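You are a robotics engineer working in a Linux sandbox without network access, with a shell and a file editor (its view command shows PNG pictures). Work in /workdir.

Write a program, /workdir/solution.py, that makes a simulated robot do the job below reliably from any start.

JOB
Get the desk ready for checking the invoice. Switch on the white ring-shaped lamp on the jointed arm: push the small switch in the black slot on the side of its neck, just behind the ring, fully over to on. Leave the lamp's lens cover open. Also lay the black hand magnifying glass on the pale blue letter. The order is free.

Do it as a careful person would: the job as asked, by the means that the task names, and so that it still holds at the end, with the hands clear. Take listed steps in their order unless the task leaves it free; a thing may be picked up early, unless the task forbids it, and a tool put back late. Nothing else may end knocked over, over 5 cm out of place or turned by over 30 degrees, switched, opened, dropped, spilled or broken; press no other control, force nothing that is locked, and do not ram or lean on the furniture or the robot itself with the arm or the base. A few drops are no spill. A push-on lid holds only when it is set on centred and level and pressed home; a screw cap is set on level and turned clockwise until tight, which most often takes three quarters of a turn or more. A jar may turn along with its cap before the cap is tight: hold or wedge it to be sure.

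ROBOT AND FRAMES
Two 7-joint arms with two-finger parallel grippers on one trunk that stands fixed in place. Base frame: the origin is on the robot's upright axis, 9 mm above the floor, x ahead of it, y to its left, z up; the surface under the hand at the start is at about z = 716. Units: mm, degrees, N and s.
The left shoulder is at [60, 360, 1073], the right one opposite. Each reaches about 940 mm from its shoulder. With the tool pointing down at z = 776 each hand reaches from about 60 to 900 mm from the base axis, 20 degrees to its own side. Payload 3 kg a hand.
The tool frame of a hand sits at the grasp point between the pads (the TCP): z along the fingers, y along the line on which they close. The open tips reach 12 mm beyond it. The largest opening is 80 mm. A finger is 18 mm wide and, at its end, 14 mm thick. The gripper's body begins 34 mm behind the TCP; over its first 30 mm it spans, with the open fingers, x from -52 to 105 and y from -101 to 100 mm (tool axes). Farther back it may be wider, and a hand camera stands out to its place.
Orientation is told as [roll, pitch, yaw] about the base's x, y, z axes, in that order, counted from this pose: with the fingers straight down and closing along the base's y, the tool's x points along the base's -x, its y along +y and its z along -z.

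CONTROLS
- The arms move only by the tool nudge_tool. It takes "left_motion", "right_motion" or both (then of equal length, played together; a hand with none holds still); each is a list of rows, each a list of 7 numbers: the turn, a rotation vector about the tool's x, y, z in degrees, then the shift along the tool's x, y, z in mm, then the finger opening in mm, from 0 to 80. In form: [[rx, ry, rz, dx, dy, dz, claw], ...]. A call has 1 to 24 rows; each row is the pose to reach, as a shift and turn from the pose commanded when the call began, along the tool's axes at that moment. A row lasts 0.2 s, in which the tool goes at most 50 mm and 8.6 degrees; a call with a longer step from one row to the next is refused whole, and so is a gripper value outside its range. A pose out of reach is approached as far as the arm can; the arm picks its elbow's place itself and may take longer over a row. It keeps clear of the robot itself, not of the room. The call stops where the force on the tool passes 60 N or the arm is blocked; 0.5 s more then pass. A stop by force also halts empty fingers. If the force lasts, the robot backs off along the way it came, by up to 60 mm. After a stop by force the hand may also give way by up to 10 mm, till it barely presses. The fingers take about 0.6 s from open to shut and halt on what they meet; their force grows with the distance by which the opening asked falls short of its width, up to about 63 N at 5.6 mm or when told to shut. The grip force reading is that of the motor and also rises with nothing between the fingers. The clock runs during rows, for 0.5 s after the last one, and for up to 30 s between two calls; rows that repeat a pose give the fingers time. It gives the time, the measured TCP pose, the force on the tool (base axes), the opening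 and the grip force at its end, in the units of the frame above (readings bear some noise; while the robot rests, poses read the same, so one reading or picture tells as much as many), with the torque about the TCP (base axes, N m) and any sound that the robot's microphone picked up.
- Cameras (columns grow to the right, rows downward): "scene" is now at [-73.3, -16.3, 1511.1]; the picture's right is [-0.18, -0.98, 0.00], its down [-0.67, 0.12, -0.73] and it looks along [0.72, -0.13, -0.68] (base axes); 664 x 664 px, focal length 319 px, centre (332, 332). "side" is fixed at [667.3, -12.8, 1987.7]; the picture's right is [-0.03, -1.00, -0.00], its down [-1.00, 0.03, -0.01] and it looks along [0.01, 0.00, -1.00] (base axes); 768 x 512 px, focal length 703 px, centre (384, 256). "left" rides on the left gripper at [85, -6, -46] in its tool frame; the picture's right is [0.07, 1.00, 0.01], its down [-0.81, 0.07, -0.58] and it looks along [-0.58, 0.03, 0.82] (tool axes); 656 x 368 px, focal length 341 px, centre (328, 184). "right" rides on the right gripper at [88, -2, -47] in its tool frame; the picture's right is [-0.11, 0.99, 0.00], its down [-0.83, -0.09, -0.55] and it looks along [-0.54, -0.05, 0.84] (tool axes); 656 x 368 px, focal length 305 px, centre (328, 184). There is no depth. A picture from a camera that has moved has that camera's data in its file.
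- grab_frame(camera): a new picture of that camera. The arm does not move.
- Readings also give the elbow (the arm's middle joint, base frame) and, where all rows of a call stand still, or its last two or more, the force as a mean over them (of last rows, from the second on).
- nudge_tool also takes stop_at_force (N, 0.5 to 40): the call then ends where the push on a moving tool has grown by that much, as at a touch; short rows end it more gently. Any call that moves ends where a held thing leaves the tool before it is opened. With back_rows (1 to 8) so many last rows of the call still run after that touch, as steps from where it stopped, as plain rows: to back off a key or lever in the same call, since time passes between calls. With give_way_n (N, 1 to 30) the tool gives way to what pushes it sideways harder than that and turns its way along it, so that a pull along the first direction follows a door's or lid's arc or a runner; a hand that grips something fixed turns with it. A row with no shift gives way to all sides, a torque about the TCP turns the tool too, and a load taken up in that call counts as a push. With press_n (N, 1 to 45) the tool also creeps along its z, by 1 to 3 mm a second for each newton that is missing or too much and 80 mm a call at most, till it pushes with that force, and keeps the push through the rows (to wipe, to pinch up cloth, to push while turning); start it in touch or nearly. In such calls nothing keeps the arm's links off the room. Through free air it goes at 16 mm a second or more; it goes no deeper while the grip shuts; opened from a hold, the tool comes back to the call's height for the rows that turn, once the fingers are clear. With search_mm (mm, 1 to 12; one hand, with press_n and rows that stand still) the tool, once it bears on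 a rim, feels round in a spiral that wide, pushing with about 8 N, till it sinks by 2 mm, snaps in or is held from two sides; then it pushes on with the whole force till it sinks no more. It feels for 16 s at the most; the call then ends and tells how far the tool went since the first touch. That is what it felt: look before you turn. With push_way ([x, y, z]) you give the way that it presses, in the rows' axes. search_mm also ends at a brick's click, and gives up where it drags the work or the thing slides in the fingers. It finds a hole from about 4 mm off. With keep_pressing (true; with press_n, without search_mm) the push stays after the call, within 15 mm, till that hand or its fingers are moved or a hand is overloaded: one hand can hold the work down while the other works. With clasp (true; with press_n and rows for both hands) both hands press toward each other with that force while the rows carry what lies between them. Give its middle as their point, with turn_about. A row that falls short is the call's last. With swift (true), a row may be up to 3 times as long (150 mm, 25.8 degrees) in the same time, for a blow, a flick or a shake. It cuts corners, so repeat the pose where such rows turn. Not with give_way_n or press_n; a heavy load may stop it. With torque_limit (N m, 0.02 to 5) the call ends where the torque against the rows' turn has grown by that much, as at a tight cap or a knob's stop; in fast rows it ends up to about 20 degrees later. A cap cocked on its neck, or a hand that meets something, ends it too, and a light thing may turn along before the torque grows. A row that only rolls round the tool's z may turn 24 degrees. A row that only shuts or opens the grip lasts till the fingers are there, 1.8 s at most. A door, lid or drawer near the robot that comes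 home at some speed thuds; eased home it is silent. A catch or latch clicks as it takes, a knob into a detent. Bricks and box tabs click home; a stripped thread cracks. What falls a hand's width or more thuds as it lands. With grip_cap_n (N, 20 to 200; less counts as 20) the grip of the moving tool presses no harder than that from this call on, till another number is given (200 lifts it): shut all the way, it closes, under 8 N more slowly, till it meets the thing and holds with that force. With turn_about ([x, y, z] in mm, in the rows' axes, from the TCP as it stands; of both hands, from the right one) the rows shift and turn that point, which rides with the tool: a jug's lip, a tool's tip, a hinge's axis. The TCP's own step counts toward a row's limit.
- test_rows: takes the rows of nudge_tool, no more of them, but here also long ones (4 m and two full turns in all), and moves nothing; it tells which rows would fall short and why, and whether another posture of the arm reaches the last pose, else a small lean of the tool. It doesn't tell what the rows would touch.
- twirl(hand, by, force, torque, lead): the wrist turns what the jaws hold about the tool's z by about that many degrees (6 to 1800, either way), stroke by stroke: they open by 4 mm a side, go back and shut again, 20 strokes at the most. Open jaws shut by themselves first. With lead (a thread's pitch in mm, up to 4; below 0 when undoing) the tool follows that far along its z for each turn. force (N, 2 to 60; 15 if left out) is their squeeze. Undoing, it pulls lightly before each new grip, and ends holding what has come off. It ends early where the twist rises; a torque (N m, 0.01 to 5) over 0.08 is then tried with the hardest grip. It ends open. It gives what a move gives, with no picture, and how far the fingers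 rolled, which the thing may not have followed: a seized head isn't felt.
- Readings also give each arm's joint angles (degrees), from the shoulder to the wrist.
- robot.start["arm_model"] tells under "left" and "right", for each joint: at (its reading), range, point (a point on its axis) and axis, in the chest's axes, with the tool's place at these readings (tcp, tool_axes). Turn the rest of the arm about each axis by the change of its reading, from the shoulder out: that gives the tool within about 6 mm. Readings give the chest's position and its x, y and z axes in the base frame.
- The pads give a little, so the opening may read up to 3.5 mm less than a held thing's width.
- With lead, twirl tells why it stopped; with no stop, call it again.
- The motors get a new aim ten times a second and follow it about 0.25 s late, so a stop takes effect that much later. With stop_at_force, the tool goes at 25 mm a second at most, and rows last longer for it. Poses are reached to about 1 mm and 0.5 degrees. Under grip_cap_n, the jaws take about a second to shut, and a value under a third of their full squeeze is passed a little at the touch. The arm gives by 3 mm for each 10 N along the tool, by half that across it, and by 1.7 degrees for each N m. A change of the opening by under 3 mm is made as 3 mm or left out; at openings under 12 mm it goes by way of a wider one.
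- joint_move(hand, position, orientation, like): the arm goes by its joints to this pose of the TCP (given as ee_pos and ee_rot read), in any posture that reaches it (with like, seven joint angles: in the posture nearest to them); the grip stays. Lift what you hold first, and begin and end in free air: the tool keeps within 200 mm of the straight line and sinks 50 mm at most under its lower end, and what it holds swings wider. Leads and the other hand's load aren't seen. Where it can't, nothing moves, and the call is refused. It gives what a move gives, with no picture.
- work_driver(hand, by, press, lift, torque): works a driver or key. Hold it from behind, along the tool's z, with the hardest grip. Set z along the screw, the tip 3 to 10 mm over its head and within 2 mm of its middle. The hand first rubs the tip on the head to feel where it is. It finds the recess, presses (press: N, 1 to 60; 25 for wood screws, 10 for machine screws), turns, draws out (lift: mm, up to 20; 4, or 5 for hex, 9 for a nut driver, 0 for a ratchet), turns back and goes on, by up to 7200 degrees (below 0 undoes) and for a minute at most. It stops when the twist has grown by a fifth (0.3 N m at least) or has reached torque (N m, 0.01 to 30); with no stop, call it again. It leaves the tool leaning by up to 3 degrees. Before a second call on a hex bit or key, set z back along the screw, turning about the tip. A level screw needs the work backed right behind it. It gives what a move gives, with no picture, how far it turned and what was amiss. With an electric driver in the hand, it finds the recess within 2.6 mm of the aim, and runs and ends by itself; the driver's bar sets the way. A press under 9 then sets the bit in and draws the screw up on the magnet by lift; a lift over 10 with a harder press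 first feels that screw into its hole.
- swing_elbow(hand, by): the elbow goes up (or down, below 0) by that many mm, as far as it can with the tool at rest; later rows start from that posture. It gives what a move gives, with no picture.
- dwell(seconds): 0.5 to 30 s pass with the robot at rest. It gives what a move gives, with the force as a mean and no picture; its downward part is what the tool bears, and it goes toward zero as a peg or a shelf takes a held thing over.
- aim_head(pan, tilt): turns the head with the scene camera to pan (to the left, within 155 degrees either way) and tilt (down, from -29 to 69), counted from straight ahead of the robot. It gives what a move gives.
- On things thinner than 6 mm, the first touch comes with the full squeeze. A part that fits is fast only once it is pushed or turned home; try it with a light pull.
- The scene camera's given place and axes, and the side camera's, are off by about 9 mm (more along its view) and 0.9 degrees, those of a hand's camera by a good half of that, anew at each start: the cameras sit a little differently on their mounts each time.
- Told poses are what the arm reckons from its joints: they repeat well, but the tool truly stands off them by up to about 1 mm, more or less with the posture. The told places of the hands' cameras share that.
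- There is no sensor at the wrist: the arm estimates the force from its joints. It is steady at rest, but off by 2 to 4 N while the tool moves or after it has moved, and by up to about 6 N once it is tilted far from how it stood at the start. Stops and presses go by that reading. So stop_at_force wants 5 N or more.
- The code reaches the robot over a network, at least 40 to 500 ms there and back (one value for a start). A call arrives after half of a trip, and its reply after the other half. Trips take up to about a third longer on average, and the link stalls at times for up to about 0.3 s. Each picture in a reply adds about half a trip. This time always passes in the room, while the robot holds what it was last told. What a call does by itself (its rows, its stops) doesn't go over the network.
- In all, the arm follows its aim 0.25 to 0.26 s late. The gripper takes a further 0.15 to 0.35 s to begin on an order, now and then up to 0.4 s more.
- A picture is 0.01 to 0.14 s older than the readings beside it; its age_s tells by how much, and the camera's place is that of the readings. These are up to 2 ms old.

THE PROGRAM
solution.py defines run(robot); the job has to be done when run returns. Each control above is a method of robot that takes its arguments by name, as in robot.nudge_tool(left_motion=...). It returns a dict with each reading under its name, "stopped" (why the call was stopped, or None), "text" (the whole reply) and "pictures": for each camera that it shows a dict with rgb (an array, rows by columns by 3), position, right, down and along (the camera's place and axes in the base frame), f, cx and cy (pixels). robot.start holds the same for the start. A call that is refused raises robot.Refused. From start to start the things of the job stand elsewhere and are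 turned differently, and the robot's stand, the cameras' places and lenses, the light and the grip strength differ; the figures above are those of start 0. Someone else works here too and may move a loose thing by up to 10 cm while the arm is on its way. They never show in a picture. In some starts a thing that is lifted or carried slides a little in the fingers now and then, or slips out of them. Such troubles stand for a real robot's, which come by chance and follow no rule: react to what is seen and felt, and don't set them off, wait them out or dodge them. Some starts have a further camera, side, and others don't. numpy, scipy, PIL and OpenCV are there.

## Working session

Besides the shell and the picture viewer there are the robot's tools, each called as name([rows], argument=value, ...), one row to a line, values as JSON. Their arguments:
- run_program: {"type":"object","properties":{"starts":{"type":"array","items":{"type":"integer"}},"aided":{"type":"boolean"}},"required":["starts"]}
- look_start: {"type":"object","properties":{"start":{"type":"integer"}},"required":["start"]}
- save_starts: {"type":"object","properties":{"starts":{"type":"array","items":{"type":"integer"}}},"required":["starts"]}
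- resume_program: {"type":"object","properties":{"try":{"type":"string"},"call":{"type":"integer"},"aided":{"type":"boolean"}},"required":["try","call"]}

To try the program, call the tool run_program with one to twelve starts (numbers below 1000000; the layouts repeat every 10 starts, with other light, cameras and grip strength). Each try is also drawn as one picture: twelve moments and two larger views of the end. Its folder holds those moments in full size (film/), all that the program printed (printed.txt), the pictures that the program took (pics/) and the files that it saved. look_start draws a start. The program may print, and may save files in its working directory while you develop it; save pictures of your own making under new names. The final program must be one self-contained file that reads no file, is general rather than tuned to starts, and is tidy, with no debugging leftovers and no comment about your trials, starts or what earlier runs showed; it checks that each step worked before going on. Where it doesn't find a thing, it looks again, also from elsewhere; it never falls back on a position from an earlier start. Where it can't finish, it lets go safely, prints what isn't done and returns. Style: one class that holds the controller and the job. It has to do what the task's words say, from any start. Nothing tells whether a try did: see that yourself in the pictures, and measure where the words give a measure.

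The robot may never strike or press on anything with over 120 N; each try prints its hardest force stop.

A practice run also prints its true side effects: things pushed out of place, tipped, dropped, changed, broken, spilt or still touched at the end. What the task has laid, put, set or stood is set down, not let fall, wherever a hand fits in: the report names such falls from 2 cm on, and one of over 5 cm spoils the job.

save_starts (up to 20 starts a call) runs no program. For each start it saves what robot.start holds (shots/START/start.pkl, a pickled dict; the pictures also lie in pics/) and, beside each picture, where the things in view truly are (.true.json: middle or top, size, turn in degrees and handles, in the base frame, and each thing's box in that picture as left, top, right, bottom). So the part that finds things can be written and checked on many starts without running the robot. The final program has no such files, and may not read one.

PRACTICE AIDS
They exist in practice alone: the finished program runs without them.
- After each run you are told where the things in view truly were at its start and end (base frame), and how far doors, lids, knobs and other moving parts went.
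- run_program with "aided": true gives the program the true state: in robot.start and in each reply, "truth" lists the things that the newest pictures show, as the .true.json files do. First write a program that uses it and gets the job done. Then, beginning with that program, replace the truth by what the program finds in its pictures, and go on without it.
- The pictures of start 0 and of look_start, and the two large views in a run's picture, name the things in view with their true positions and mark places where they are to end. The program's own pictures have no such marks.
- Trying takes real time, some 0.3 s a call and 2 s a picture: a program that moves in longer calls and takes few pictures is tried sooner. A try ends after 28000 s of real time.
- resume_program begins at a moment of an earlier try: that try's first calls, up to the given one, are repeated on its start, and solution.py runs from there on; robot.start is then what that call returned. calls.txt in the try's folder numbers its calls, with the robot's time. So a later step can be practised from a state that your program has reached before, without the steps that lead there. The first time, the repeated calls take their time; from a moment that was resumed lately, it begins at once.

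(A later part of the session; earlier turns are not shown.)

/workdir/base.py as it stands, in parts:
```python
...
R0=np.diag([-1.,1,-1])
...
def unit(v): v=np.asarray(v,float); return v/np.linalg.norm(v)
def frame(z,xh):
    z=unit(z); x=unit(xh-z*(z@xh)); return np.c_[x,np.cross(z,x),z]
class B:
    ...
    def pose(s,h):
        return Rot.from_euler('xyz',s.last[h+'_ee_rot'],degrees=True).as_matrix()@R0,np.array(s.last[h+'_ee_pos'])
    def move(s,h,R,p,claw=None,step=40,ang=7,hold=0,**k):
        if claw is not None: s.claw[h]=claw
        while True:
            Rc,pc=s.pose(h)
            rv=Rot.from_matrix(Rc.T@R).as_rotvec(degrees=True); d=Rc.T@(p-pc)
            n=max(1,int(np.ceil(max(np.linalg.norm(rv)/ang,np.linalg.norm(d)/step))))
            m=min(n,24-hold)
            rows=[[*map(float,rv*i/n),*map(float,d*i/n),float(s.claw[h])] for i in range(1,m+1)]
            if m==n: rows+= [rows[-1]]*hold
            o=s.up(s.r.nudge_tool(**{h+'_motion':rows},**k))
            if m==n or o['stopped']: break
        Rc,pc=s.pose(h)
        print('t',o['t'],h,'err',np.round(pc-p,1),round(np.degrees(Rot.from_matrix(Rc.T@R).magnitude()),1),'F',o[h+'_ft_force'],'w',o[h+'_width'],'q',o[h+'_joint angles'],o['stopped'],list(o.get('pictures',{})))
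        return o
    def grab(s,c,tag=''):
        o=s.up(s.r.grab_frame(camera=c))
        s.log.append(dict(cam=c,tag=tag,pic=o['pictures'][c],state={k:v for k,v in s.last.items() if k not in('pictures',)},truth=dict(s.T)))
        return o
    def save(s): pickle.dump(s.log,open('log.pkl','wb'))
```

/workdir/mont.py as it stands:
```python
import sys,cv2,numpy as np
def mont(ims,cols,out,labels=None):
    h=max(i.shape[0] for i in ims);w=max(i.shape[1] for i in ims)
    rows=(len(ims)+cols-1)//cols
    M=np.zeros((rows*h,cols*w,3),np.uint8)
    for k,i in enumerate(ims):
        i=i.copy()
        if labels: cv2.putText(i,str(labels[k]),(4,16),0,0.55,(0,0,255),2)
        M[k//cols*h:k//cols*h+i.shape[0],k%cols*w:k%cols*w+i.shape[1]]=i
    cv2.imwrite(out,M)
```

View /workdir/v/a.png

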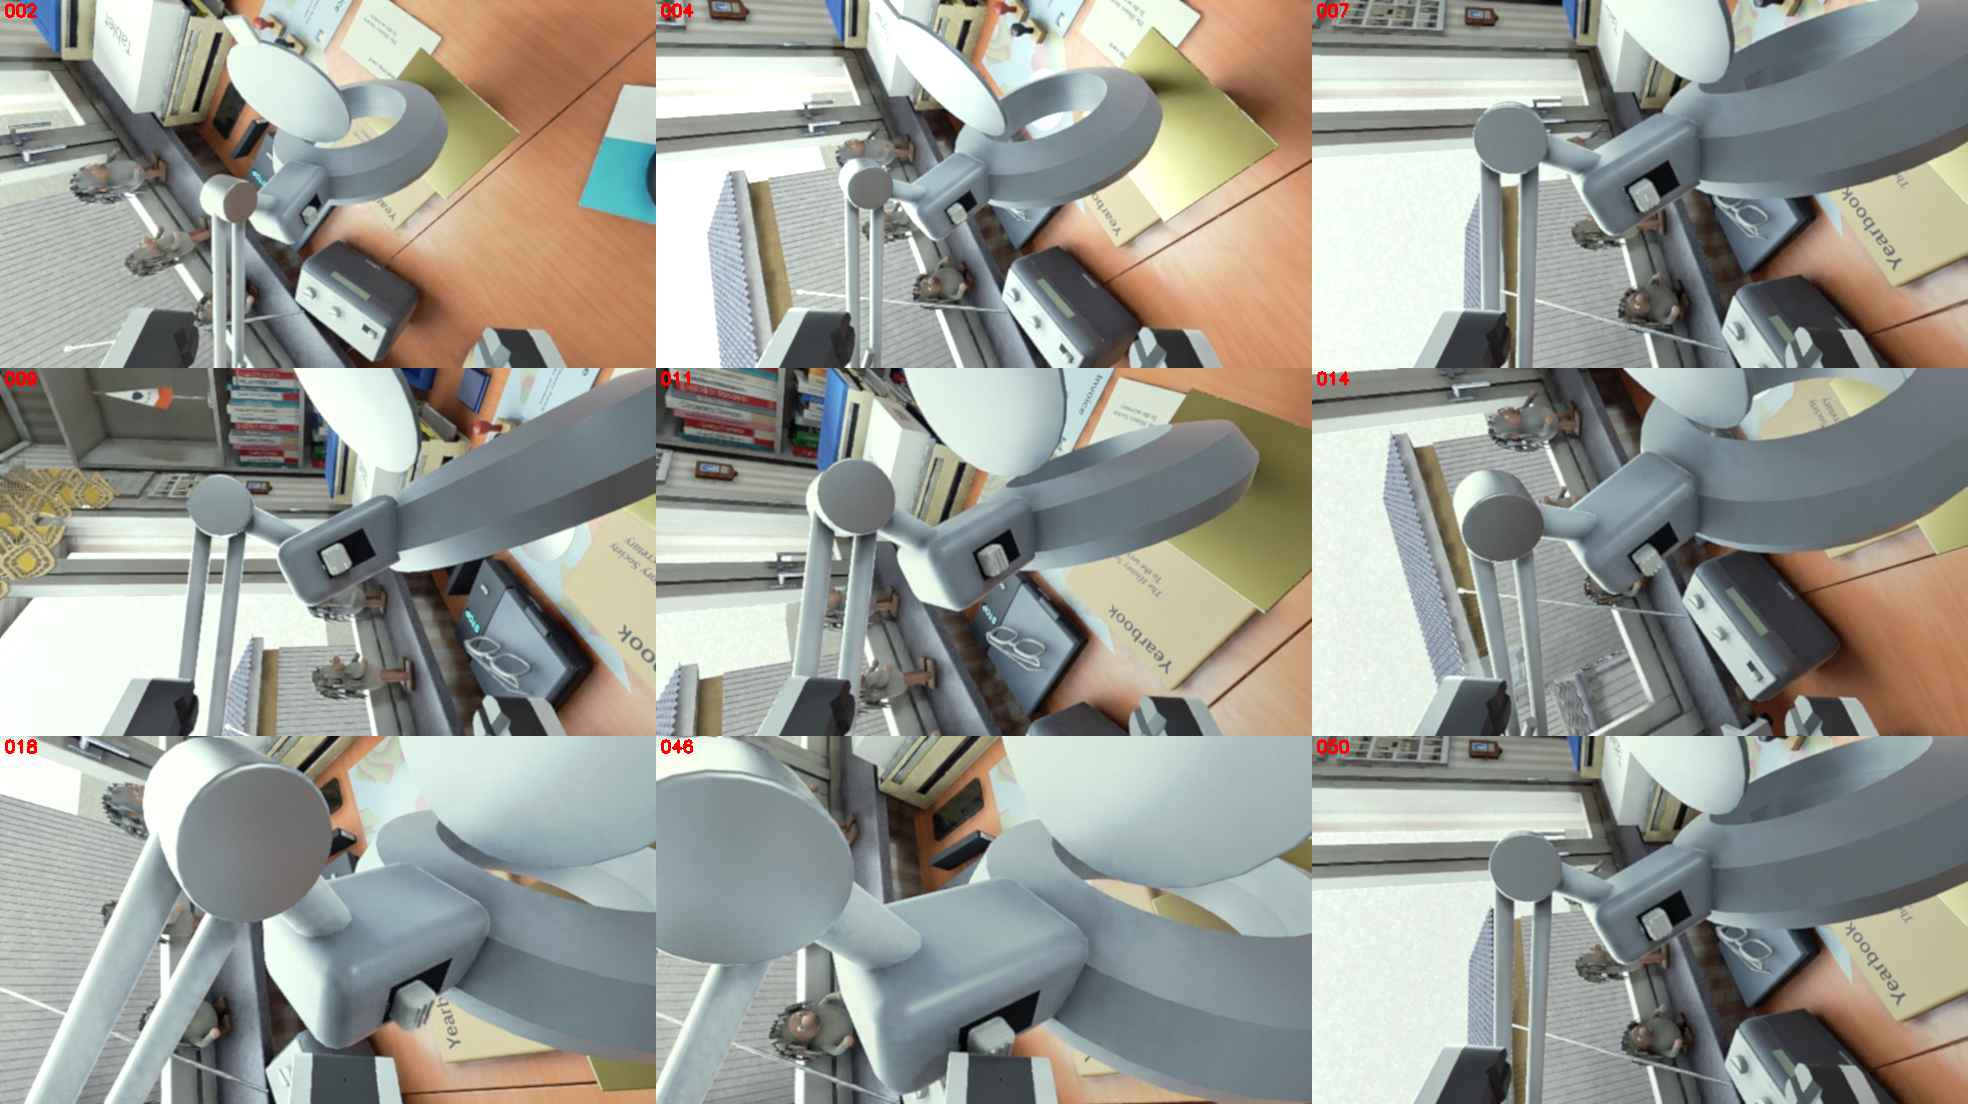

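```bash
cd /workdir && cat > ex2.py <<'E'
def run(robot):
    b=B(robot)
    if 'magnifier lamp switch' not in b.T: return
    sw=b.T['magnifier lamp switch']; c=np.array(sw['centre']); a=unit(sw['axis'])
    u=unit([a[0],a[1],0]); n=np.cross(u,Z); w=np.cross(n,a); w*=np.sign(w[2])
    h='left' if c[1]>-200 else 'right'
    R,p=b.pose(h); pic=robot.start['pictures'][h]
    Rc=R.T@np.c_[pic['right'],pic['down'],pic['along']]; pc=R.T@(pic['position']-p)
    import io,contextlib
    def look(eye,tgt,xh,claw=80):
        al=unit(tgt-eye); dn=unit(-xh-al*(al@-xh)); C=np.c_[np.cross(dn,al),dn,al]
        R=C@Rc.T; U,_,V=np.linalg.svd(R); R=U@V
        b.move(h,R,eye-R@pc,claw); o=b.grab(h); return o
    def st(o):
        F=np.array(o[h+'_ft_force']); R,p=b.pose(h)
        print('a',round((p-c)@a,1),'F anw',np.round([F@a,F@n,F@w],1),{n_[-9:]:t['now'] for n_,t in b.T.items() if 'lamp' in n_ or 'pan' in n_}, [l for l in o['text'].split('\n') if 'sound' in l or 'click' in l])
    with contextlib.redirect_stdout(io.StringIO()):
        look(c+unit(n*.6+u*.4+Z*.7)*330,c+a*40,u)
        look(c+unit(n*.8+u*.4+Z*.4)*300,c+a*40,u)
        look(c+unit(n*.9+u*.3+Z*.3)*190,c,w)
    R=frame(-n-w*.3+a*.15,-a+w*.3)
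    b.move(h,R,c+n*70-a*40,0,hold=3); b.grab(h)
    o=b.move(h,R,c+n*11+w*3-a*24,0,step=10,hold=2); b.grab(h); st(o)
    for k in STEPS:
        with contextlib.redirect_stdout(io.StringIO()):
            o=b.move(h,R,c+n*11+w*3+a*k,0,step=STEP,hold=2); b.grab(h)
        st(o)
        if b.T['magnifier lamp switch']['now']>13: break
    with contextlib.redirect_stdout(io.StringIO()):
        b.move(h,R,c+n*80-a*40,0,step=10); b.grab(h)
        look(c+unit(n*.9+u*.3+Z*.3)*190,c,w)
    b.grab('scene')
    b.save()
E
(cat base.py ex2.py; echo "STEPS=range(-18,24,3); STEP=1") > solution.py
```

```text
(no output)
```

run_program(starts=[0,5], aided=true)

```text
start 0: the program ran to its end; ended at 38 s after 33 calls; force stops 0; side effects: none; picture: runs/003_start0/film.png
truly, at the start (base frame, mm): magnifier lamp switch middle [832.0, 176.0, 1076.0], slid to 0.0 (shut 0.0, open 14.0); magnifying glass middle [503.0, -452.0, 725.0], turned 75.0 degrees; blue letter middle [764.0, -176.0, 719.0], turned -2.0 degrees; magnifier lamp lens cover middle [761.0, 87.0, 1067.0], turned to 104.6 degrees (shut 0.0, open 110.0); magnifier lamp head middle [806.0, 119.0, 965.0], turned to 10.0 degrees (shut -80.0, open 40.0); magnifier lamp upper arm middle [973.0, 236.0, 1163.0], turned to -15.0 degrees (shut -15.0, open 85.0); letter scale pan middle [769.0, 167.0, 839.0], slid to 35.6 (shut -2.0, open 52.0)
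truly, at the end (base frame, mm): magnifier lamp switch middle [825.0, 168.0, 1049.0], slid to 14.0 (shut 0.0, open 14.0); magnifying glass middle [503.0, -452.0, 725.0], turned 75.0 degrees; blue letter middle [771.0, -176.0, 719.0], turned 0.0 degrees; magnifier lamp lens cover middle [759.0, 82.0, 1050.0], turned to 104.3 degrees (shut 0.0, open 110.0); magnifier lamp upper arm middle [969.0, 231.0, 1152.0], turned to -14.9 degrees (shut -15.0, open 85.0); magnifier lamp head middle [807.0, 116.0, 949.0], turned to 9.8 degrees (shut -80.0, open 40.0); letter scale pan middle [772.0, 167.0, 823.0], slid to 52.0 (shut -2.0, open 52.0); letter scale middle [775.0, 167.0, 755.0], turned -92.0 degrees; computer mouse middle [656.0, 422.0, 736.0], turned -42.0 degrees; radio power switch middle [1122.0, 331.0, 862.0], slid to 0.0 (shut 0.0, open 14.0); mouse mat middle [641.0, 413.0, 718.0], turned -60.0 degrees; brown packet middle [945.0, 115.0, 726.0], turned -89.0 degrees; radio volume dial middle [1159.0, 260.0, 864.0], turned to 0.0 degrees (shut 0.0, open 240.0); magnifier lamp lower arm middle [1198.0, 393.0, 1004.0], turned to 56.5 degrees (shut -5.0, open 60.0)
truly, parts that move: magnifier lamp switch slides from 0 (shut) to 14 (open) mm: 0 at the start, 0 to 14 on the way, 14 at the end; magnifier lamp lens cover turns from 0 (shut) to 110 (open) degrees: 104.6 at the start, 104.3 to 104.6 on the way, 104.3 at the end; magnifier lamp head turns from -80 (shut) to 40 (open) degrees: 10 at the start, 9.8 to 10 on the way, 9.8 at the end; magnifier lamp upper arm turns from -15 (shut) to 85 (open) degrees: -15 at the start, -15 to -14.9 on the way, -14.9 at the end; letter scale pan slides from -2 (shut) to 52 (open) mm: 35.6 at the start, 35.6 to 52 on the way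, 52 at the end; radio power switch slides from 0 (shut) to 14 (open) mm: 0 at the start, 0 to 0 on the way, 0 at the end; radio volume dial turns from 0 (shut) to 240 (open) degrees: 0 at the start, 0 to 0 on the way, 0 at the end; magnifier lamp lower arm turns from -5 (shut) to 60 (open) degrees: 55 at the start, 55 to 56.5 on the way, 56.5 at the end
t 9.5 left err [-0.9 -0.4 -1.1] 0.4 F [-1.0, -1.2, -0.4] w 0.0 q [-1.6, 20.9, 6.9, 100.6, 104.2, 37.8, 67.6] None []
t 12.1 left err [ 0.   0.6 -0.2] 0.2 F [-0.7, 1.4, -0.9] w 0.0 q [2.3, 27.5, 8.7, 92.4, 105.8, 32.2, 67.7] None []
a -24.0 F anw [ 0.7  1.5 -0.6] {'mp switch': 0.0, 'ens cover': 104.6, 'lamp head': 10.0, 'upper arm': -15.0, 'scale pan': 35.8, 'lower arm': 55.0} []
a -18.1 F anw [-0.8  0.3  0.6] {'mp switch': 0.0, 'ens cover': 104.5, 'lamp head': 10.0, 'upper arm': -15.0, 'scale pan': 36.0, 'lower arm': 55.0} []
a -17.1 F anw [-3.2 -0.8  1. ] {'mp switch': 0.2, 'ens cover': 104.5, 'lamp head': 10.0, 'upper arm': -15.0, 'scale pan': 36.2, 'lower arm': 55.0} []
a -12.9 F anw [-4.7 -3.1 -0.9] {'mp switch': 0.5, 'ens cover': 104.5, 'lamp head': 10.0, 'upper arm': -15.0, 'scale pan': 40.3, 'lower arm': 55.4} []
a -9.6 F anw [-5.4 -2.4 -2.4] {'mp switch': 0.7, 'ens cover': 104.4, 'lamp head': 10.0, 'upper arm': -14.9, 'scale pan': 43.3, 'lower arm': 55.7} []
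a -6.2 F anw [-5.4  0.1 -0.4] {'mp switch': 0.8, 'ens cover': 104.4, 'lamp head': 9.9, 'upper arm': -14.9, 'scale pan': 46.5, 'lower arm': 56.0} []
a -3.0 F anw [-5.8  0.6 -3.3] {'mp switch': 0.9, 'ens cover': 104.4, 'lamp head': 9.9, 'upper arm': -14.9, 'scale pan': 49.7, 'lower arm': 56.3} []
a -1.0 F anw [-5.8  2.1 -3.5] {'mp switch': 1.0, 'ens cover': 104.3, 'lamp head': 9.9, 'upper arm': -14.9, 'scale pan': 51.7, 'lower arm': 56.4} []
a 3.9 F anw [-5.5  1.4 -3.5] {'mp switch': 5.5, 'ens cover': 104.3, 'lamp head': 9.9, 'upper arm': -14.9, 'scale pan': 52.0, 'lower arm': 56.5} []
a 9.3 F anw [-0.5  1.9 -1.5] {'mp switch': 14.0, 'ens cover': 104.3, 'lamp head': 9.8, 'upper arm': -14.9, 'scale pan': 52.0, 'lower arm': 56.5} ['heard: click']

start 5: the program ran to its end; ended at 27 s after 23 calls; force stops 0; side effects: none; picture: runs/003_start5/film.png
truly, at the start (base frame, mm): magnifier lamp switch middle [695.0, 299.0, 1087.0], slid to 0.0 (shut 0.0, open 14.0); magnifying glass middle [404.0, -172.0, 737.0], turned 153.0 degrees; blue letter middle [653.0, -80.0, 730.0], turned 89.0 degrees; magnifier lamp lens cover middle [630.0, 205.0, 1078.0], turned to 104.3 degrees (shut 0.0, open 110.0); magnifier lamp upper arm middle [833.0, 367.0, 1174.0], turned to -15.0 degrees (shut -15.0, open 85.0); magnifier lamp head middle [674.0, 240.0, 976.0], turned to 10.0 degrees (shut -80.0, open 40.0)
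truly, at the end (base frame, mm): magnifier lamp switch middle [691.0, 294.0, 1074.0], slid to 14.0 (shut 0.0, open 14.0); magnifying glass middle [404.0, -172.0, 737.0], turned 153.0 degrees; blue letter middle [655.0, -79.0, 730.0], turned 90.0 degrees; magnifier lamp lens cover middle [630.0, 204.0, 1077.0], turned to 104.1 degrees (shut 0.0, open 110.0); magnifier lamp head middle [674.0, 239.0, 975.0], turned to 10.0 degrees (shut -80.0, open 40.0); magnifier lamp upper arm middle [833.0, 366.0, 1173.0], turned to -14.9 degrees (shut -15.0, open 85.0); letter scale pan middle [634.0, 288.0, 850.0], slid to 37.0 (shut -2.0, open 52.0); letter scale middle [637.0, 288.0, 767.0], turned -88.0 degrees; computer mouse middle [505.0, 536.0, 749.0], turned -38.0 degrees; radio power switch middle [976.0, 471.0, 873.0], slid to 0.0 (shut 0.0, open 14.0); mouse mat middle [491.0, 525.0, 729.0], turned -56.0 degrees; brown packet middle [805.0, 249.0, 737.0], turned -87.0 degrees; radio volume dial middle [1017.0, 402.0, 875.0], turned to 0.0 degrees (shut 0.0, open 240.0); magnifier lamp lower arm middle [1049.0, 539.0, 1018.0], turned to 55.1 degrees (shut -5.0, open 60.0)
truly, parts that move: magnifier lamp switch slides from 0 (shut) to 14 (open) mm: 0 at the start, 0 to 14 on the way, 14 at the end; magnifier lamp lens cover turns from 0 (shut) to 110 (open) degrees: 104.3 at the start, 104.1 to 104.3 on the way, 104.1 at the end; magnifier lamp upper arm turns from -15 (shut) to 85 (open) degrees: -15 at the start, -15 to -14.9 on the way, -14.9 at the end; magnifier lamp head turns from -80 (shut) to 40 (open) degrees: 10 at the start, 10 to 10 on the way, 10 at the end; letter scale pan slides from -2 (shut) to 52 (open) mm: 35.9 at the start, 35.9 to 37 on the way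, 37 at the end; radio power switch slides from 0 (shut) to 14 (open) mm: 0 at the start, 0 to 0 on the way, 0 at the end; radio volume dial turns from 0 (shut) to 240 (open) degrees: 0 at the start, 0 to 0 on the way, 0 at the end; magnifier lamp lower arm turns from -5 (shut) to 60 (open) degrees: 55 at the start, 55 to 55.1 on the way, 55.1 at the end
t 9.3 left err [ 0.5 -0.2  0.3] 0.4 F [-0.9, 1.0, -0.2] w 0.0 q [7.0, -2.4, -16.7, 129.4, 102.4, 49.4, 64.1] None []
t 11.9 left err [-0.2  0.2 -0.9] 0.2 F [0.3, 1.4, 2.1] w 0.0 q [10.1, 2.5, -13.2, 125.3, 108.5, 45.4, 61.7] None []
a -23.2 F anw [-2.4  0.9 -0. ] {'mp switch': 0.0, 'ens cover': 104.3, 'upper arm': -15.0, 'lamp head': 10.0, 'scale pan': 36.0, 'lower arm': 55.0} []
a -18.2 F anw [-2.5 -0.4 -0.4] {'mp switch': 0.1, 'ens cover': 104.2, 'upper arm': -15.0, 'lamp head': 10.0, 'scale pan': 36.2, 'lower arm': 55.0} []
a -16.7 F anw [-6.  -2.1 -0.7] {'mp switch': 0.8, 'ens cover': 104.2, 'upper arm': -15.0, 'lamp head': 10.0, 'scale pan': 36.4, 'lower arm': 55.0} []
a -12.1 F anw [-6.1 -0.1 -0.8] {'mp switch': 5.3, 'ens cover': 104.2, 'upper arm': -15.0, 'lamp head': 10.0, 'scale pan': 36.8, 'lower arm': 55.0} []
a -7.9 F anw [-1.3 -0.2  0. ] {'mp switch': 14.0, 'ens cover': 104.1, 'upper arm': -15.0, 'lamp head': 10.0, 'scale pan': 36.9, 'lower arm': 55.0} ['heard: click']
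```

```bash
cd /workdir && python3 -c "
from mont import *
import pickle
ims=[]
for r in ['003_start0','003_start5']:
    L=pickle.load(open(f'runs/{r}/log.pkl','rb'))
    ims+=[L[k]['pic']['rgb'][:,:,::-1] for k in (3,-2)]+[L[-1]['pic']['rgb'][100:468,:656,::-1]]
mont(ims,3,'v/a.png')
ims=[]
for s in (1,4,9,11):
    ims.append(cv2.resize(cv2.imread(f'shots/{s}/pics/000_left.png')[240:,60:600],None,fx=1.8,fy=1.8,interpolation=cv2.INTER_CUBIC))
for s in (1,2,3,5):
    ims.append(cv2.resize(cv2.imread(f'shots/{s}/pics/000_right.png')[240:,60:600],None,fx=1.8,fy=1.8,interpolation=cv2.INTER_CUBIC))
mont(ims,2,'v/b.png')
"
```

```text
(no output)
```

View /workdir/v/a.png

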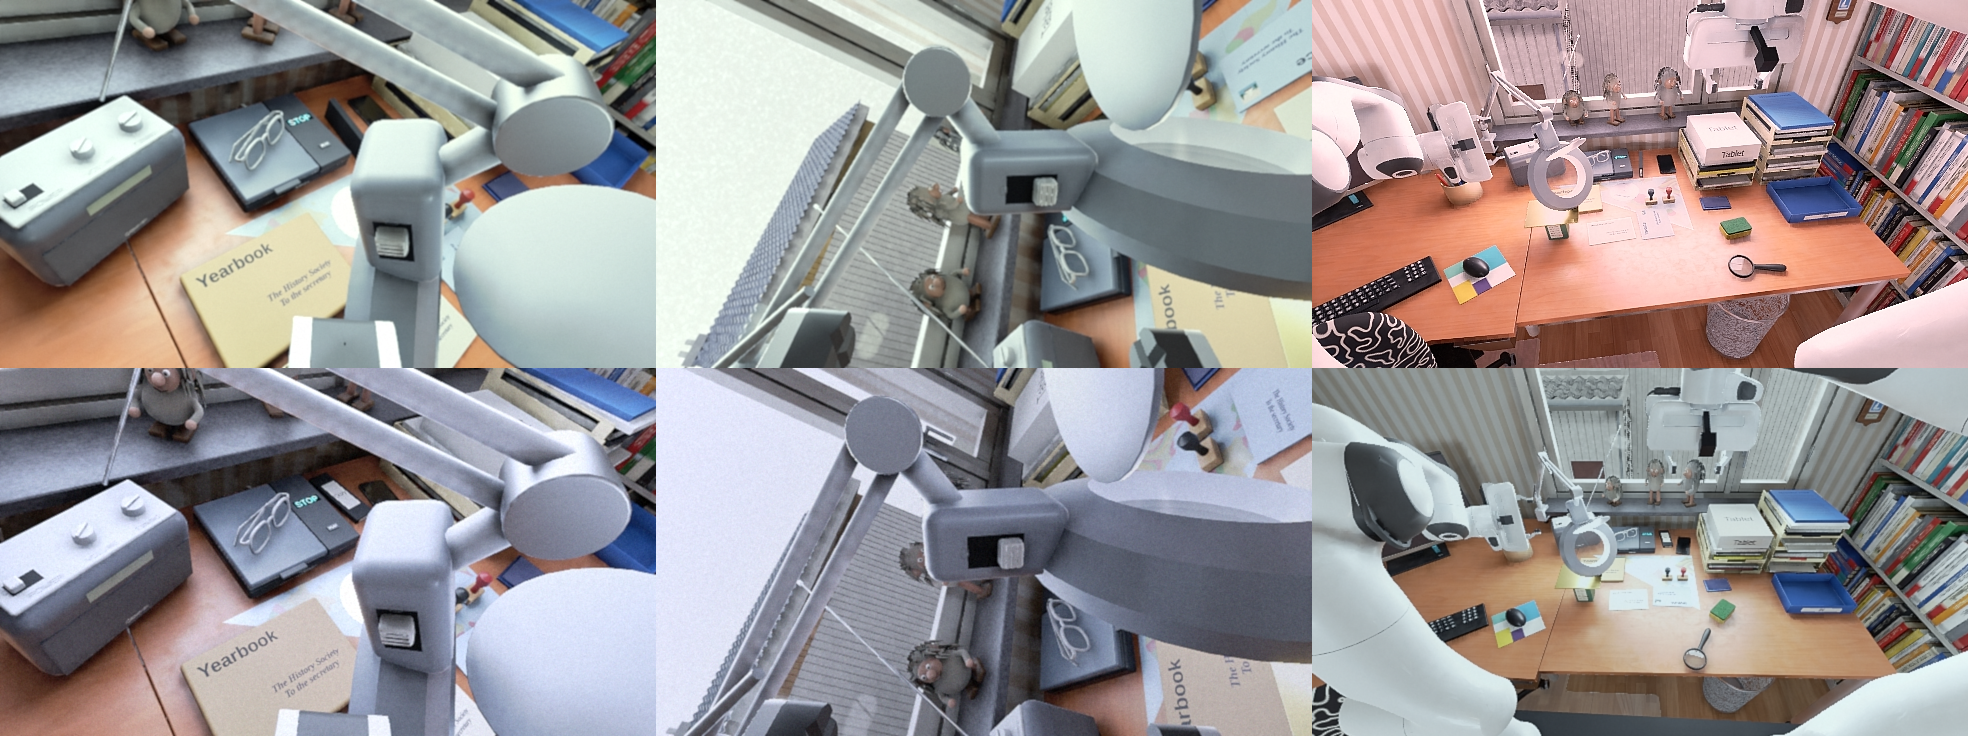

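View /workdir/v/b.png

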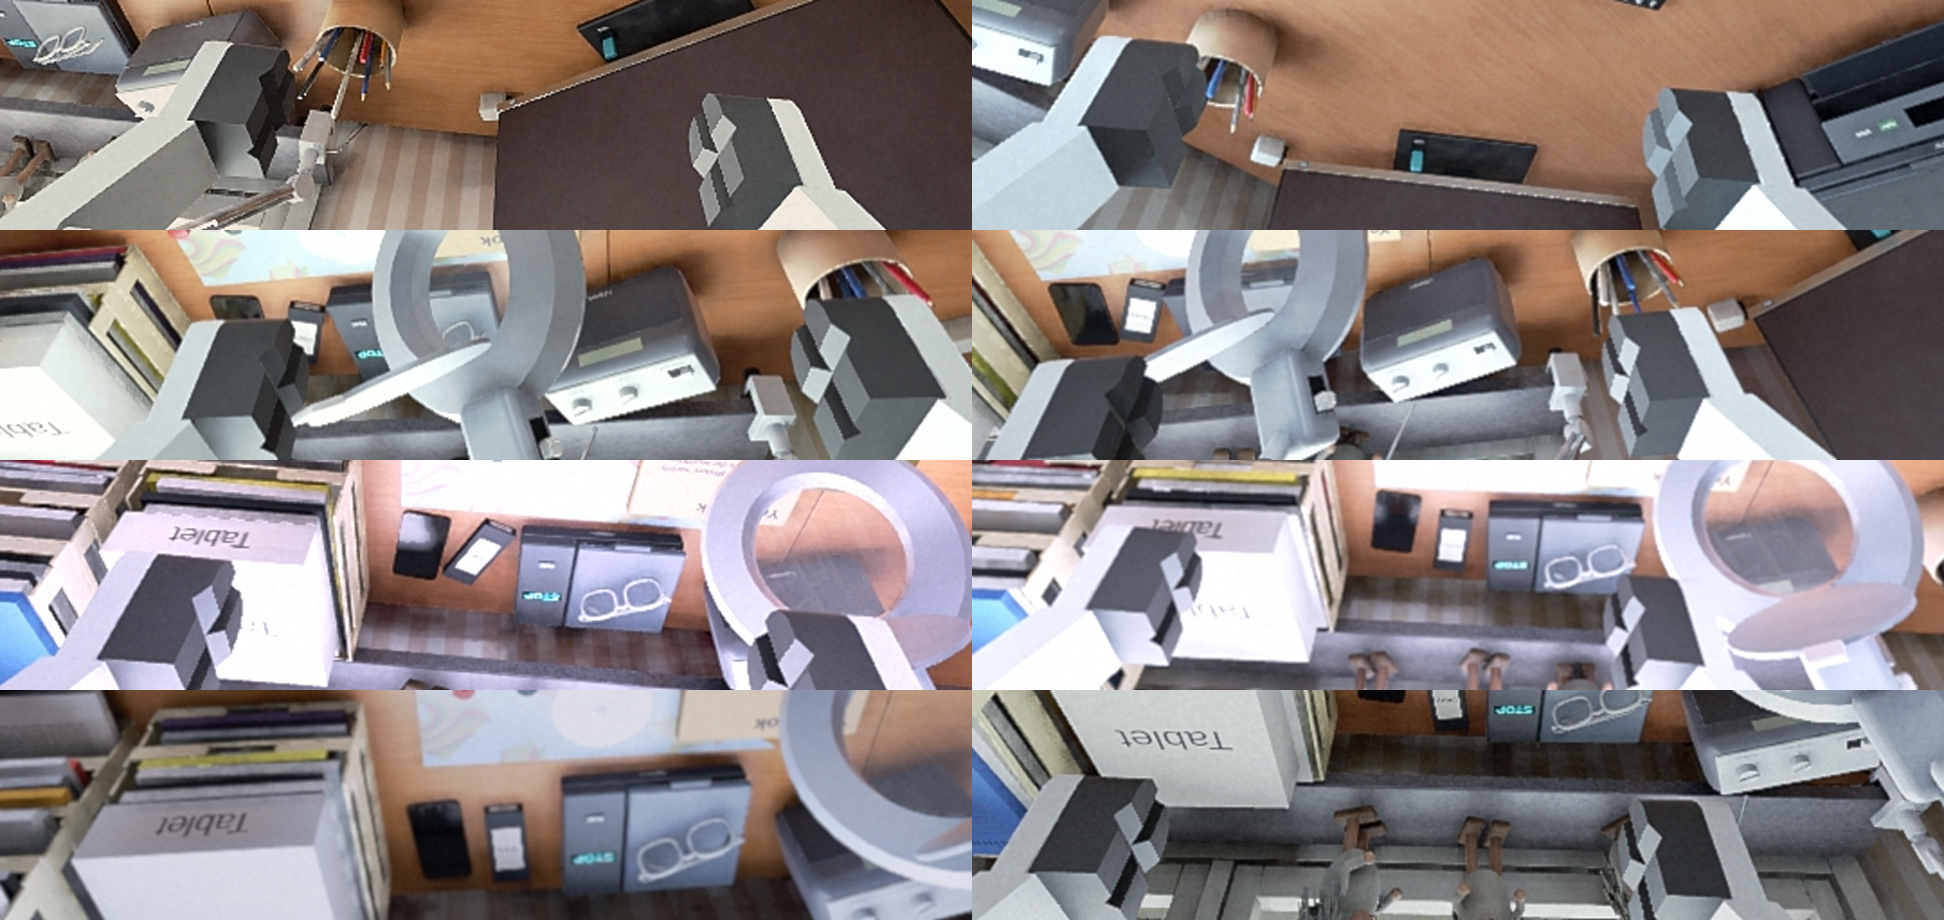

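```bash
cd /workdir && cat > ex3.py <<'E'
def run(robot):
    import io,contextlib
    b=B(robot)
    if 'magnifier lamp switch' in b.T:
        sw=b.T['magnifier lamp switch']; c=np.array(sw['centre']); u=unit([*sw['axis'][:2],0])
    else:
        cv=b.T['magnifier lamp lens cover']; n=unit(cv['axis']); u=np.cross(Z,n); c=np.array(cv['pivot'])-56.8*u+32.2*n+54*Z
    a=.453*u-.8915*Z; n=np.cross(u,Z); w=.8915*u+.453*Z
    h='left' if c[1]>-200 else 'right'
    home={k:b.pose(k) for k in('left','right')}
    def mv(*a_,**k):
        with contextlib.redirect_stdout(io.StringIO()) as f: o=b.move(*a_,**k)
        R,p=b.pose(a_[0])
        if np.linalg.norm(p-a_[2])>4 or o['stopped']: print(f.getvalue(),end='')
        return o
    def look(h,eye,tgt,xh,tag,claw=80):
        R,p=home[h]; pic=robot.start['pictures'][h]
        Rc=R.T@np.c_[pic['right'],pic['down'],pic['along']]; pc=R.T@(pic['position']-p)
        al=unit(tgt-eye); dn=unit(-xh-al*(al@-xh)); C=np.c_[np.cross(dn,al),dn,al]
        R=C@Rc.T; U,_,V=np.linalg.svd(R); R=U@V
        mv(h,R,eye-R@pc,claw,hold=2); return b.grab(h,tag)
    look(h,c+unit(n*.6+u*.55+Z*.55)*330,c+a*40,u,'L0')
    look(h,c+unit(n*.8+u*.55+Z*.15)*210,c+a*10,w,'L1')
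    look(h,c+unit(n*.8+u*.05+Z*.55)*200,c+a*10,Z,'L2')
    look(h,c+unit(n*.8+u*.45+Z*.45)*170,c+a*10,Z,'L3')
    R=frame(-n-w*.3+a*.15,-a+w*.3)
    mv(h,R,c+n*50-a*30,0,hold=2); b.grab(h,'pre')
    o=mv(h,R,c+n*11+w*3-a*26,0,step=10,hold=1)
    o=mv(h,R,c+n*11+w*3-a*4,0,step=25,hold=1); b.grab(h,'push')
    F=np.array(o[h+'_ft_force']);print('F anw',np.round([F@a,F@n,F@w],1),{n_[-9:]:t['now'] for n_,t in b.T.items() if 'lamp' in n_ or 'pan' in n_},o.get('heard'))
    mv(h,R,c+n*60-a*30,0,step=20)
    look(h,c+unit(n*.8+u*.45+Z*.25)*190,c+a*10,Z,'L4')
    look(h,c+unit(n*.6+u*.55+Z*.55)*330,c+a*40,u,'L5')
    mv(h,*home[h])
    h='right'; S=np.array([60,-360,1073.])
    def down(yaw): return Rot.from_euler('z',yaw).as_matrix()@R0
    def bear(p): return np.arctan2(p[1]-S[1],p[0]-S[0])
    def over(p,yaw,H,tag):
        R=down(yaw); mv(h,R,p+Z*(H-46)+R[:,0]*(H*.68-85),80,hold=2); b.grab(h,tag)
    L=np.array(b.T['blue letter']['centre']); M=np.array(b.T['magnifying glass']['centre'])
    over((L+M)/2,bear((L+M)/2),480,'D0')
    over(L,bear(L)+.45,260,'D1'); over(L,bear(L)-.3,240,'D2')
    M=np.array(b.T['magnifying glass']['centre'])
    over(M,bear(M),260,'M0')
    for H in(110,50):
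        m=b.T['magnifying glass']; M=np.array(m['centre']); g=np.array(m['handles'][0]); d=unit((M-g)*[1,1,0]); z0=m['foot_top_z'][0]
        g=M-d*32; g[2]=z0
        y=np.arctan2(d[1],d[0]); yaw=bear(g)+(y-bear(g)+np.pi/2)%np.pi-np.pi/2
        mv(h,down(yaw),g+Z*H,80 if H>60 else 56,hold=2); b.grab(h,'M1')
    R=down(yaw); mv(h,R,g+Z*22); o=mv(h,R,g+Z*4,step=2,stop_at_force=6); zt=b.pose(h)[1][2]; print('touch',zt-z0)
    g[2]=zt+2; mv(h,R,g); o=mv(h,R,g,0,hold=5,grip_cap_n=30); print('grip',o[h+'_width'],o[h+'_finger_force'],o[h+'_ft_force']); b.grab(h,'G')
    o=mv(h,R,g+Z*42,step=15,hold=1); b.grab(h,'G1'); m=b.T['magnifying glass']; print(o[h+'_width'],m['tilt'],m['foot_top_z'],z0)
    L=np.array(b.T['blue letter']['centre']); y2=np.arctan2(-u[1],-u[0])+.3
    yaw2=yaw+(y2-y+np.pi)%(2*np.pi)-np.pi
    if abs(yaw2-bear(L))>1.8: y2-=np.pi*np.sign(yaw2-bear(L)); yaw2-=np.pi*np.sign(yaw2-bear(L))
    t=L-np.array([np.cos(y2),np.sin(y2),0])*32+u*10; t[2]=g[2]
    Rc,pc=b.pose(h); R=down(yaw2)
    o=robot.test_rows(right_motion=[[*Rot.from_matrix(Rc.T@R).as_rotvec(degrees=True).tolist(),*(Rc.T@(t+k-pc)).tolist(),0] for k in(Z*40,Z*5,np.array([250,0,0]))]); open('tr.txt','w').write(repr({k:v for k,v in o.items() if k!='truth'}))
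    o=mv(h,R,t+Z*42,step=25,hold=1); b.grab(h,'P0')
    mv(h,R,t+Z*14,step=10); o=mv(h,R,t-Z*6,step=2,stop_at_force=6); p=b.pose(h)[1]; print('set',p[2]-g[2])
    mv(h,R,p+Z*1.5); mv(h,R,p+Z*1.5,45,hold=2); mv(h,R,p+Z*110,hold=1); b.grab(h,'P1')
    over(L,bear(L),240,'E'); b.grab('scene','E')
    for e in b.log: e['pic']=dict(e['pic'],rgb=cv2.imencode('.png',e['pic']['rgb'])[1])
    b.save()
E
cat base.py ex3.py > solution.py; df -h . | tail -1
```

```text
/dev/vda        252G  1.6G   80G   2% /
```

run_program(starts=[0,4,8], aided=true)

```text
start 0: the program ran to its end; ended at 67 s after 50 calls; force stops 0; side effects: none; picture: runs/004_start0/film.png
truly, at the start (base frame, mm): magnifier lamp switch middle [832.0, 176.0, 1076.0], slid to 0.0 (shut 0.0, open 14.0); magnifying glass middle [503.0, -452.0, 725.0], turned 75.0 degrees; blue letter middle [764.0, -176.0, 719.0], turned -2.0 degrees; magnifier lamp lens cover middle [761.0, 87.0, 1067.0], turned to 104.6 degrees (shut 0.0, open 110.0); magnifier lamp head middle [806.0, 119.0, 965.0], turned to 10.0 degrees (shut -80.0, open 40.0); magnifier lamp upper arm middle [973.0, 236.0, 1163.0], turned to -15.0 degrees (shut -15.0, open 85.0); letter scale pan middle [769.0, 167.0, 839.0], slid to 35.6 (shut -2.0, open 52.0)
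truly, at the end (base frame, mm): magnifier lamp switch middle [828.0, 177.0, 1067.0], slid to 0.2 (shut 0.0, open 14.0); magnifying glass middle [757.0, -182.0, 729.0], turned -128.0 degrees; blue letter middle [765.0, -176.0, 719.0], turned -2.0 degrees; received stamp middle [875.0, -186.0, 751.0], turned -92.0 degrees; paid stamp middle [873.0, -255.0, 751.0], turned -92.0 degrees; cream letter middle [755.0, -16.0, 718.0], turned -88.0 degrees; magnifier lamp lens cover middle [757.0, 88.0, 1057.0], turned to 104.5 degrees (shut 0.0, open 110.0); sponge middle [675.0, -446.0, 732.0]; desk pad middle [869.0, -28.0, 714.0], turned -92.0 degrees; ink pad middle [836.0, -428.0, 722.0], turned -95.0 degrees; magnifier lamp head middle [804.0, 121.0, 956.0], turned to 10.0 degrees (shut -80.0, open 40.0); music disc middle [967.0, -91.0, 718.0], turned -111.0 degrees; magnifier lamp upper arm middle [969.0, 235.0, 1157.0], turned to -15.0 degrees (shut -15.0, open 85.0); letter scale pan middle [770.0, 167.0, 830.0], slid to 45.2 (shut -2.0, open 52.0); letter scale middle [774.0, 167.0, 755.0], turned -92.0 degrees; brown packet middle [938.0, 117.0, 726.0], turned -91.0 degrees
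truly, parts that move: magnifier lamp switch slides from 0 (shut) to 14 (open) mm: 0 at the start, 0 to 1.1 on the way, 0.2 at the end; magnifier lamp lens cover turns from 0 (shut) to 110 (open) degrees: 104.6 at the start, 104.5 to 104.6 on the way, 104.5 at the end; magnifier lamp head turns from -80 (shut) to 40 (open) degrees: 10 at the start, 10 to 10 on the way, 10 at the end; magnifier lamp upper arm turns from -15 (shut) to 85 (open) degrees: -15 at the start, -15 to -15 on the way, -15 at the end; letter scale pan slides from -2 (shut) to 52 (open) mm: 35.6 at the start, 35.6 to 45.2 on the way, 45.2 at the end; radio power switch slides from 0 (shut) to 14 (open) mm: 0 at the start, 0 to 0 on the way, 0 at the end; radio volume dial turns from 0 (shut) to 240 (open) degrees: 0 at the start, 0 to 0 on the way, 0 at the end; magnifier lamp lower arm turns from -5 (shut) to 60 (open) degrees: 55 at the start, 55 to 55.9 on the way, 55.9 at the end
F anw [-6.5 -0.6 -1.6] {'mp switch': 1.1, 'ens cover': 104.6, 'lamp head': 10.0, 'upper arm': -15.0, 'scale pan': 44.6, 'lower arm': 55.8} None
t 46.5 right err [-0.3  0.1  8.8] 0.3 F [2.8, -0.8, 0.6] w 55.9 q [-6.7, 30.5, -5.5, 141.6, 18.3, 8.2, 74.4] stopped in row 7 (right hand): the force on the tool changed by as much as was asked; the commanded pose now lies on the row's line, as far along as the tool got []
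touch 12.799999999999955
grip 31.9 0.0 [2.7, -1.0, -1.8]
23.2 0 [757.0, 776.0] 716.0
t 60.3 right err [ 1.   0.  10.2] 0.1 F [2.5, -3.1, 2.2] w 23.2 q [3.6, 65.2, 17.7, 68.7, -21.2, 49.3, -26.9] stopped in row 9 (right hand): the force on the tool changed by as much as was asked; the commanded pose now lies on the row's line, as far along as the tool got []
set 4.2000000000000455

start 4: the program did not end by itself; ended at 18107 s after 16429 calls; force stops 0; side effects: none; picture: runs/004_start4/film.png
truly, at the start (base frame, mm): magnifying glass middle [167.0, -816.0, 738.0], turned -139.0 degrees; blue letter middle [394.0, -767.0, 732.0], turned -36.0 degrees; magnifier lamp lens cover middle [627.0, -512.0, 1083.0], turned to 107.0 degrees (shut 0.0, open 110.0)
truly, at the end (base frame, mm): magnifier lamp switch middle [738.0, -491.0, 1089.0], slid to 0.0 (shut 0.0, open 14.0); magnifying glass middle [167.0, -816.0, 738.0], turned -139.0 degrees; blue letter middle [394.0, -767.0, 732.0], turned -36.0 degrees; magnifier lamp lens cover middle [627.0, -512.0, 1083.0], turned to 107.0 degrees (shut 0.0, open 110.0); magnifier lamp head middle [681.0, -517.0, 978.0], turned to 10.0 degrees (shut -80.0, open 40.0); magnifier lamp upper arm middle [883.0, -539.0, 1176.0], turned to -15.0 degrees (shut -15.0, open 85.0); letter scale pan middle [679.0, -461.0, 852.0], slid to 35.9 (shut -2.0, open 52.0)
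truly, parts that move: magnifier lamp lens cover turns from 0 (shut) to 110 (open) degrees: 107 at the start, 107 to 107 on the way, 107 at the end; magnifier lamp head turns from -80 (shut) to 40 (open) degrees: 10 at the start, 10 to 10 on the way, 10 at the end; magnifier lamp upper arm turns from -15 (shut) to 85 (open) degrees: -15 at the start, -15 to -15 on the way, -15 at the end; letter scale pan slides from -2 (shut) to 52 (open) mm: 35.9 at the start, 35.9 to 35.9 on the way, 35.9 at the end; magnifier lamp switch slides from 0 (shut) to 14 (open) mm: 0 at the start, 0 to 0 on the way, 0 at the end
t 4.7 right err [-81.6 -44.5   6.6] 12.4 F [1.0, -1.3, -2.7] w 79.9 q [117.7, -41.9, -71.7, 93.5, -66.6, 125.9, 37.2] None []
t 6.4 right err [-143.8   -5.4  161.7] 68.5 F [1.2, -0.5, -2.6] w 79.9 q [117.4, -42.0, -71.5, 93.6, -66.6, 125.8, 37.1] None []
t 8.1 right err [-172.1    1.8  138.6] 101.9 F [1.2, -0.6, -2.5] w 79.9 q [117.4, -42.0, -71.5, 93.6, -66.6, 125.8, 37.1] None []
t 9.8 right err [-124.1   32.2  171.5] 118.2 F [1.1, -0.5, -2.6] w 79.9 q [117.4, -42.0, -71.5, 93.6, -66.6, 125.8, 37.1] None []
t 12.8 right err [-169.1   77.7  125.7] 102.4 F [0.4, -0.9, 0.0] w 0.0 q [129.4, -58.3, -66.2, 90.0, -83.6, 142.3, 33.4] None []

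start 8: the program ran to its end; ended at 57 s after 50 calls; force stops 0; side effects: none; picture: runs/004_start8/film.png
truly, at the start (base frame, mm): magnifier lamp switch middle [900.0, 68.0, 1082.0], slid to 0.0 (shut 0.0, open 14.0); magnifying glass middle [579.0, -380.0, 731.0], turned -148.0 degrees; blue letter middle [806.0, -308.0, 725.0], turned -94.0 degrees; magnifier lamp lens cover middle [826.0, -19.0, 1073.0], turned to 104.4 degrees (shut 0.0, open 110.0); magnifier lamp head middle [873.0, 12.0, 971.0], turned to 10.0 degrees (shut -80.0, open 40.0)
truly, at the end (base frame, mm): magnifier lamp switch middle [898.0, 66.0, 1072.0], slid to 0.2 (shut 0.0, open 14.0); magnifying glass middle [798.0, -314.0, 735.0], turned -129.0 degrees; blue letter middle [807.0, -308.0, 725.0], turned -93.0 degrees; paid stamp middle [926.0, -357.0, 757.0], turned -94.0 degrees; received stamp middle [931.0, -290.0, 757.0], turned -94.0 degrees; sponge middle [708.0, -518.0, 738.0]; cream letter middle [821.0, -121.0, 724.0], turned -90.0 degrees; ink pad middle [855.0, -518.0, 727.0], turned -106.0 degrees; desk pad middle [930.0, -137.0, 720.0], turned -94.0 degrees; magnifier lamp lens cover middle [824.0, -22.0, 1061.0], turned to 104.3 degrees (shut 0.0, open 110.0); magnifier lamp head middle [873.0, 10.0, 960.0], turned to 10.0 degrees (shut -80.0, open 40.0); music disc middle [1023.0, -201.0, 724.0], turned -113.0 degrees; letter scale pan middle [841.0, 55.0, 834.0], slid to 46.9 (shut -2.0, open 52.0); letter scale middle [844.0, 55.0, 761.0], turned -94.0 degrees
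truly, parts that move: magnifier lamp switch slides from 0 (shut) to 14 (open) mm: 0 at the start, 0 to 0.2 on the way, 0.2 at the end; magnifier lamp lens cover turns from 0 (shut) to 110 (open) degrees: 104.4 at the start, 104.3 to 104.4 on the way, 104.3 at the end; magnifier lamp head turns from -80 (shut) to 40 (open) degrees: 10 at the start, 10 to 10 on the way, 10 at the end; magnifier lamp upper arm turns from -15 (shut) to 85 (open) degrees: -15 at the start, -15 to -15 on the way, -15 at the end; letter scale pan slides from -2 (shut) to 52 (open) mm: 35.4 at the start, 35.4 to 46.9 on the way, 46.9 at the end; radio power switch slides from 0 (shut) to 14 (open) mm: 0 at the start, 0 to 0 on the way, 0 at the end; radio volume dial turns from 0 (shut) to 240 (open) degrees: 0 at the start, 0 to 0 on the way, 0 at the end; magnifier lamp lower arm turns from -5 (shut) to 60 (open) degrees: 55 at the start, 55 to 56 on the way, 56 at the end
F anw [-6.9 -3.1 -3.4] {'mp switch': 0.2, 'ens cover': 104.3, 'lamp head': 10.0, 'upper arm': -15.0, 'scale pan': 46.5, 'lower arm': 56.0} None
t 40.9 right err [-0.  -0.3  8.6] 0.3 F [1.1, 0.3, 1.9] w 56.0 q [4.9, 36.8, -4.4, 124.1, 7.2, 19.5, -37.7] stopped in row 7 (right hand): the force on the tool changed by as much as was asked; the commanded pose now lies on the row's line, as far along as the tool got []
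touch 12.600000000000023
grip 22.4 26.9 [1.6, 0.1, 0.9]
22.1 0 [763.0, 782.0] 722.0
t 51.2 right err [ 0.9  0.2 10.5] 0.3 F [0.6, -1.3, 0.1] w 22.1 q [5.5, 66.7, -0.3, 61.9, 0.5, 51.3, -45.2] stopped in row 8 (right hand): the force on the tool changed by as much as was asked; the commanded pose now lies on the row's line, as far along as the tool got []
set 4.5
```

```bash
cd /workdir; sed -n 1,14p runs/004_start4/calls.txt | cut -c1-330; cat runs/004_start8/tr.txt; echo; cat runs/004_start0/tr.txt; sed -i 's/        while True:/        for _ in range(3):/' base.py; ls runs/004_start4/film | head -3
cat > ex4.py <<'E'
def run(robot):
    import io,contextlib
    b=B(robot)
    if 'magnifier lamp switch' not in b.T: return
    sw=b.T['magnifier lamp switch']; c=np.array(sw['centre']); u=unit([*sw['axis'][:2],0])
    a=.453*u-.8915*Z; n=np.cross(u,Z); w=.8915*u+.453*Z
    h='left'
    home={k:b.pose(k) for k in('left','right')}
    def mv(*a_,**k):
        with contextlib.redirect_stdout(io.StringIO()) as f: o=b.move(*a_,**k)
        R,p=b.pose(a_[0])
        if np.linalg.norm(p-a_[2])>6 or o['stopped']: print(f.getvalue(),end='')
        return o
    def look(h,eye,tgt,xh,tag,claw=80):
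        R,p=home[h]; pic=robot.start['pictures'][h]
        Rc=R.T@np.c_[pic['right'],pic['down'],pic['along']]; pc=R.T@(pic['position']-p)
        al=unit(tgt-eye); dn=unit(-xh-al*(al@-xh)); C=np.c_[np.cross(dn,al),dn,al]
        R=C@Rc.T; U,_,V=np.linalg.svd(R); R=U@V
        mv(h,R,eye-R@pc,claw,hold=2); return b.grab(h,tag)
    look(h,c+unit(n*.6+u*.55+Z*.55)*330,c+a*40,u,'L0')
    look(h,c+unit(n*.8+u*.55+Z*.15)*210,c+a*10,w,'L1')
    look(h,c+unit(n*.8+u*.05+Z*.55)*200,c+a*10,Z,'L2')
    look(h,c+unit(n*.8+u*.45+Z*.45)*170,c+a*10,Z,'L3')
    R=frame(-n-w*.3+a*.15,-a+w*.3)
    mv(h,R,c+n*50-a*30,0,hold=2); b.grab(h,'pre')
    o=mv(h,R,c+n*11+w*3-a*26,0,step=10,hold=1)
    s=''
    for k in [-10,-4,0]+list(range(2,24,2)):
        o=mv(h,R,c+n*11+w*3+a*k,0,step=3,hold=1)
        F=np.array(o[h+'_ft_force']); s+=f' {k}:{-F@a:.0f}'
        if 'click' in o['text']: break
    print(s,[(k,v) for k,v in o.items() if 'click' in str(v) and k!='text'])
    mv(h,R,c+n*60-a*30,0,step=20)
    look(h,c+unit(n*.8+u*.45+Z*.25)*190,c+a*10,Z,'L4')
    for e in b.log: e['pic']=dict(e['pic'],rgb=cv2.imencode('.png',e['pic']['rgb'])[1])
    b.save()
E
cat base.py ex4.py > solution.py
```

```text
1 4.7 s nudge_tool
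2 5.1 s grab_frame
3 6.4 s nudge_tool
4 6.8 s grab_frame
5 8.1 s nudge_tool
6 8.5 s grab_frame
7 9.8 s nudge_tool
8 10.2 s grab_frame
9 12.8 s nudge_tool
10 13.2 s grab_frame
11 14.5 s nudge_tool
12 15.6 s nudge_tool
13 16.7 s nudge_tool
14 17.8 s nudge_tool
{'stopped': None, 'text': 'right hand would fall short: row 3 (row 3: the arm is stretched; short by 218.0 mm and 0.0 degrees; no clear posture reaches the last pose from here)', 'right hand would fall short': 'row 3 (row 3: the arm is stretched; short by 218.0 mm and 0.0 degrees; no clear posture reaches the last pose from here)', 'pictures': {}}
{'stopped': None, 'text': 'right hand would fall short: row 3 (row 3: the arm is stretched; short by 197.0 mm and 0.0 degrees; no clear posture reaches the last pose from here)', 'right hand would fall short': 'row 3 (row 3: the arm is stretched; short by 197.0 mm and 0.0 degrees; no clear posture reaches the last pose from here)', 'pictures': {}}00_0s.png
01_211s.png
02_752s.png
```

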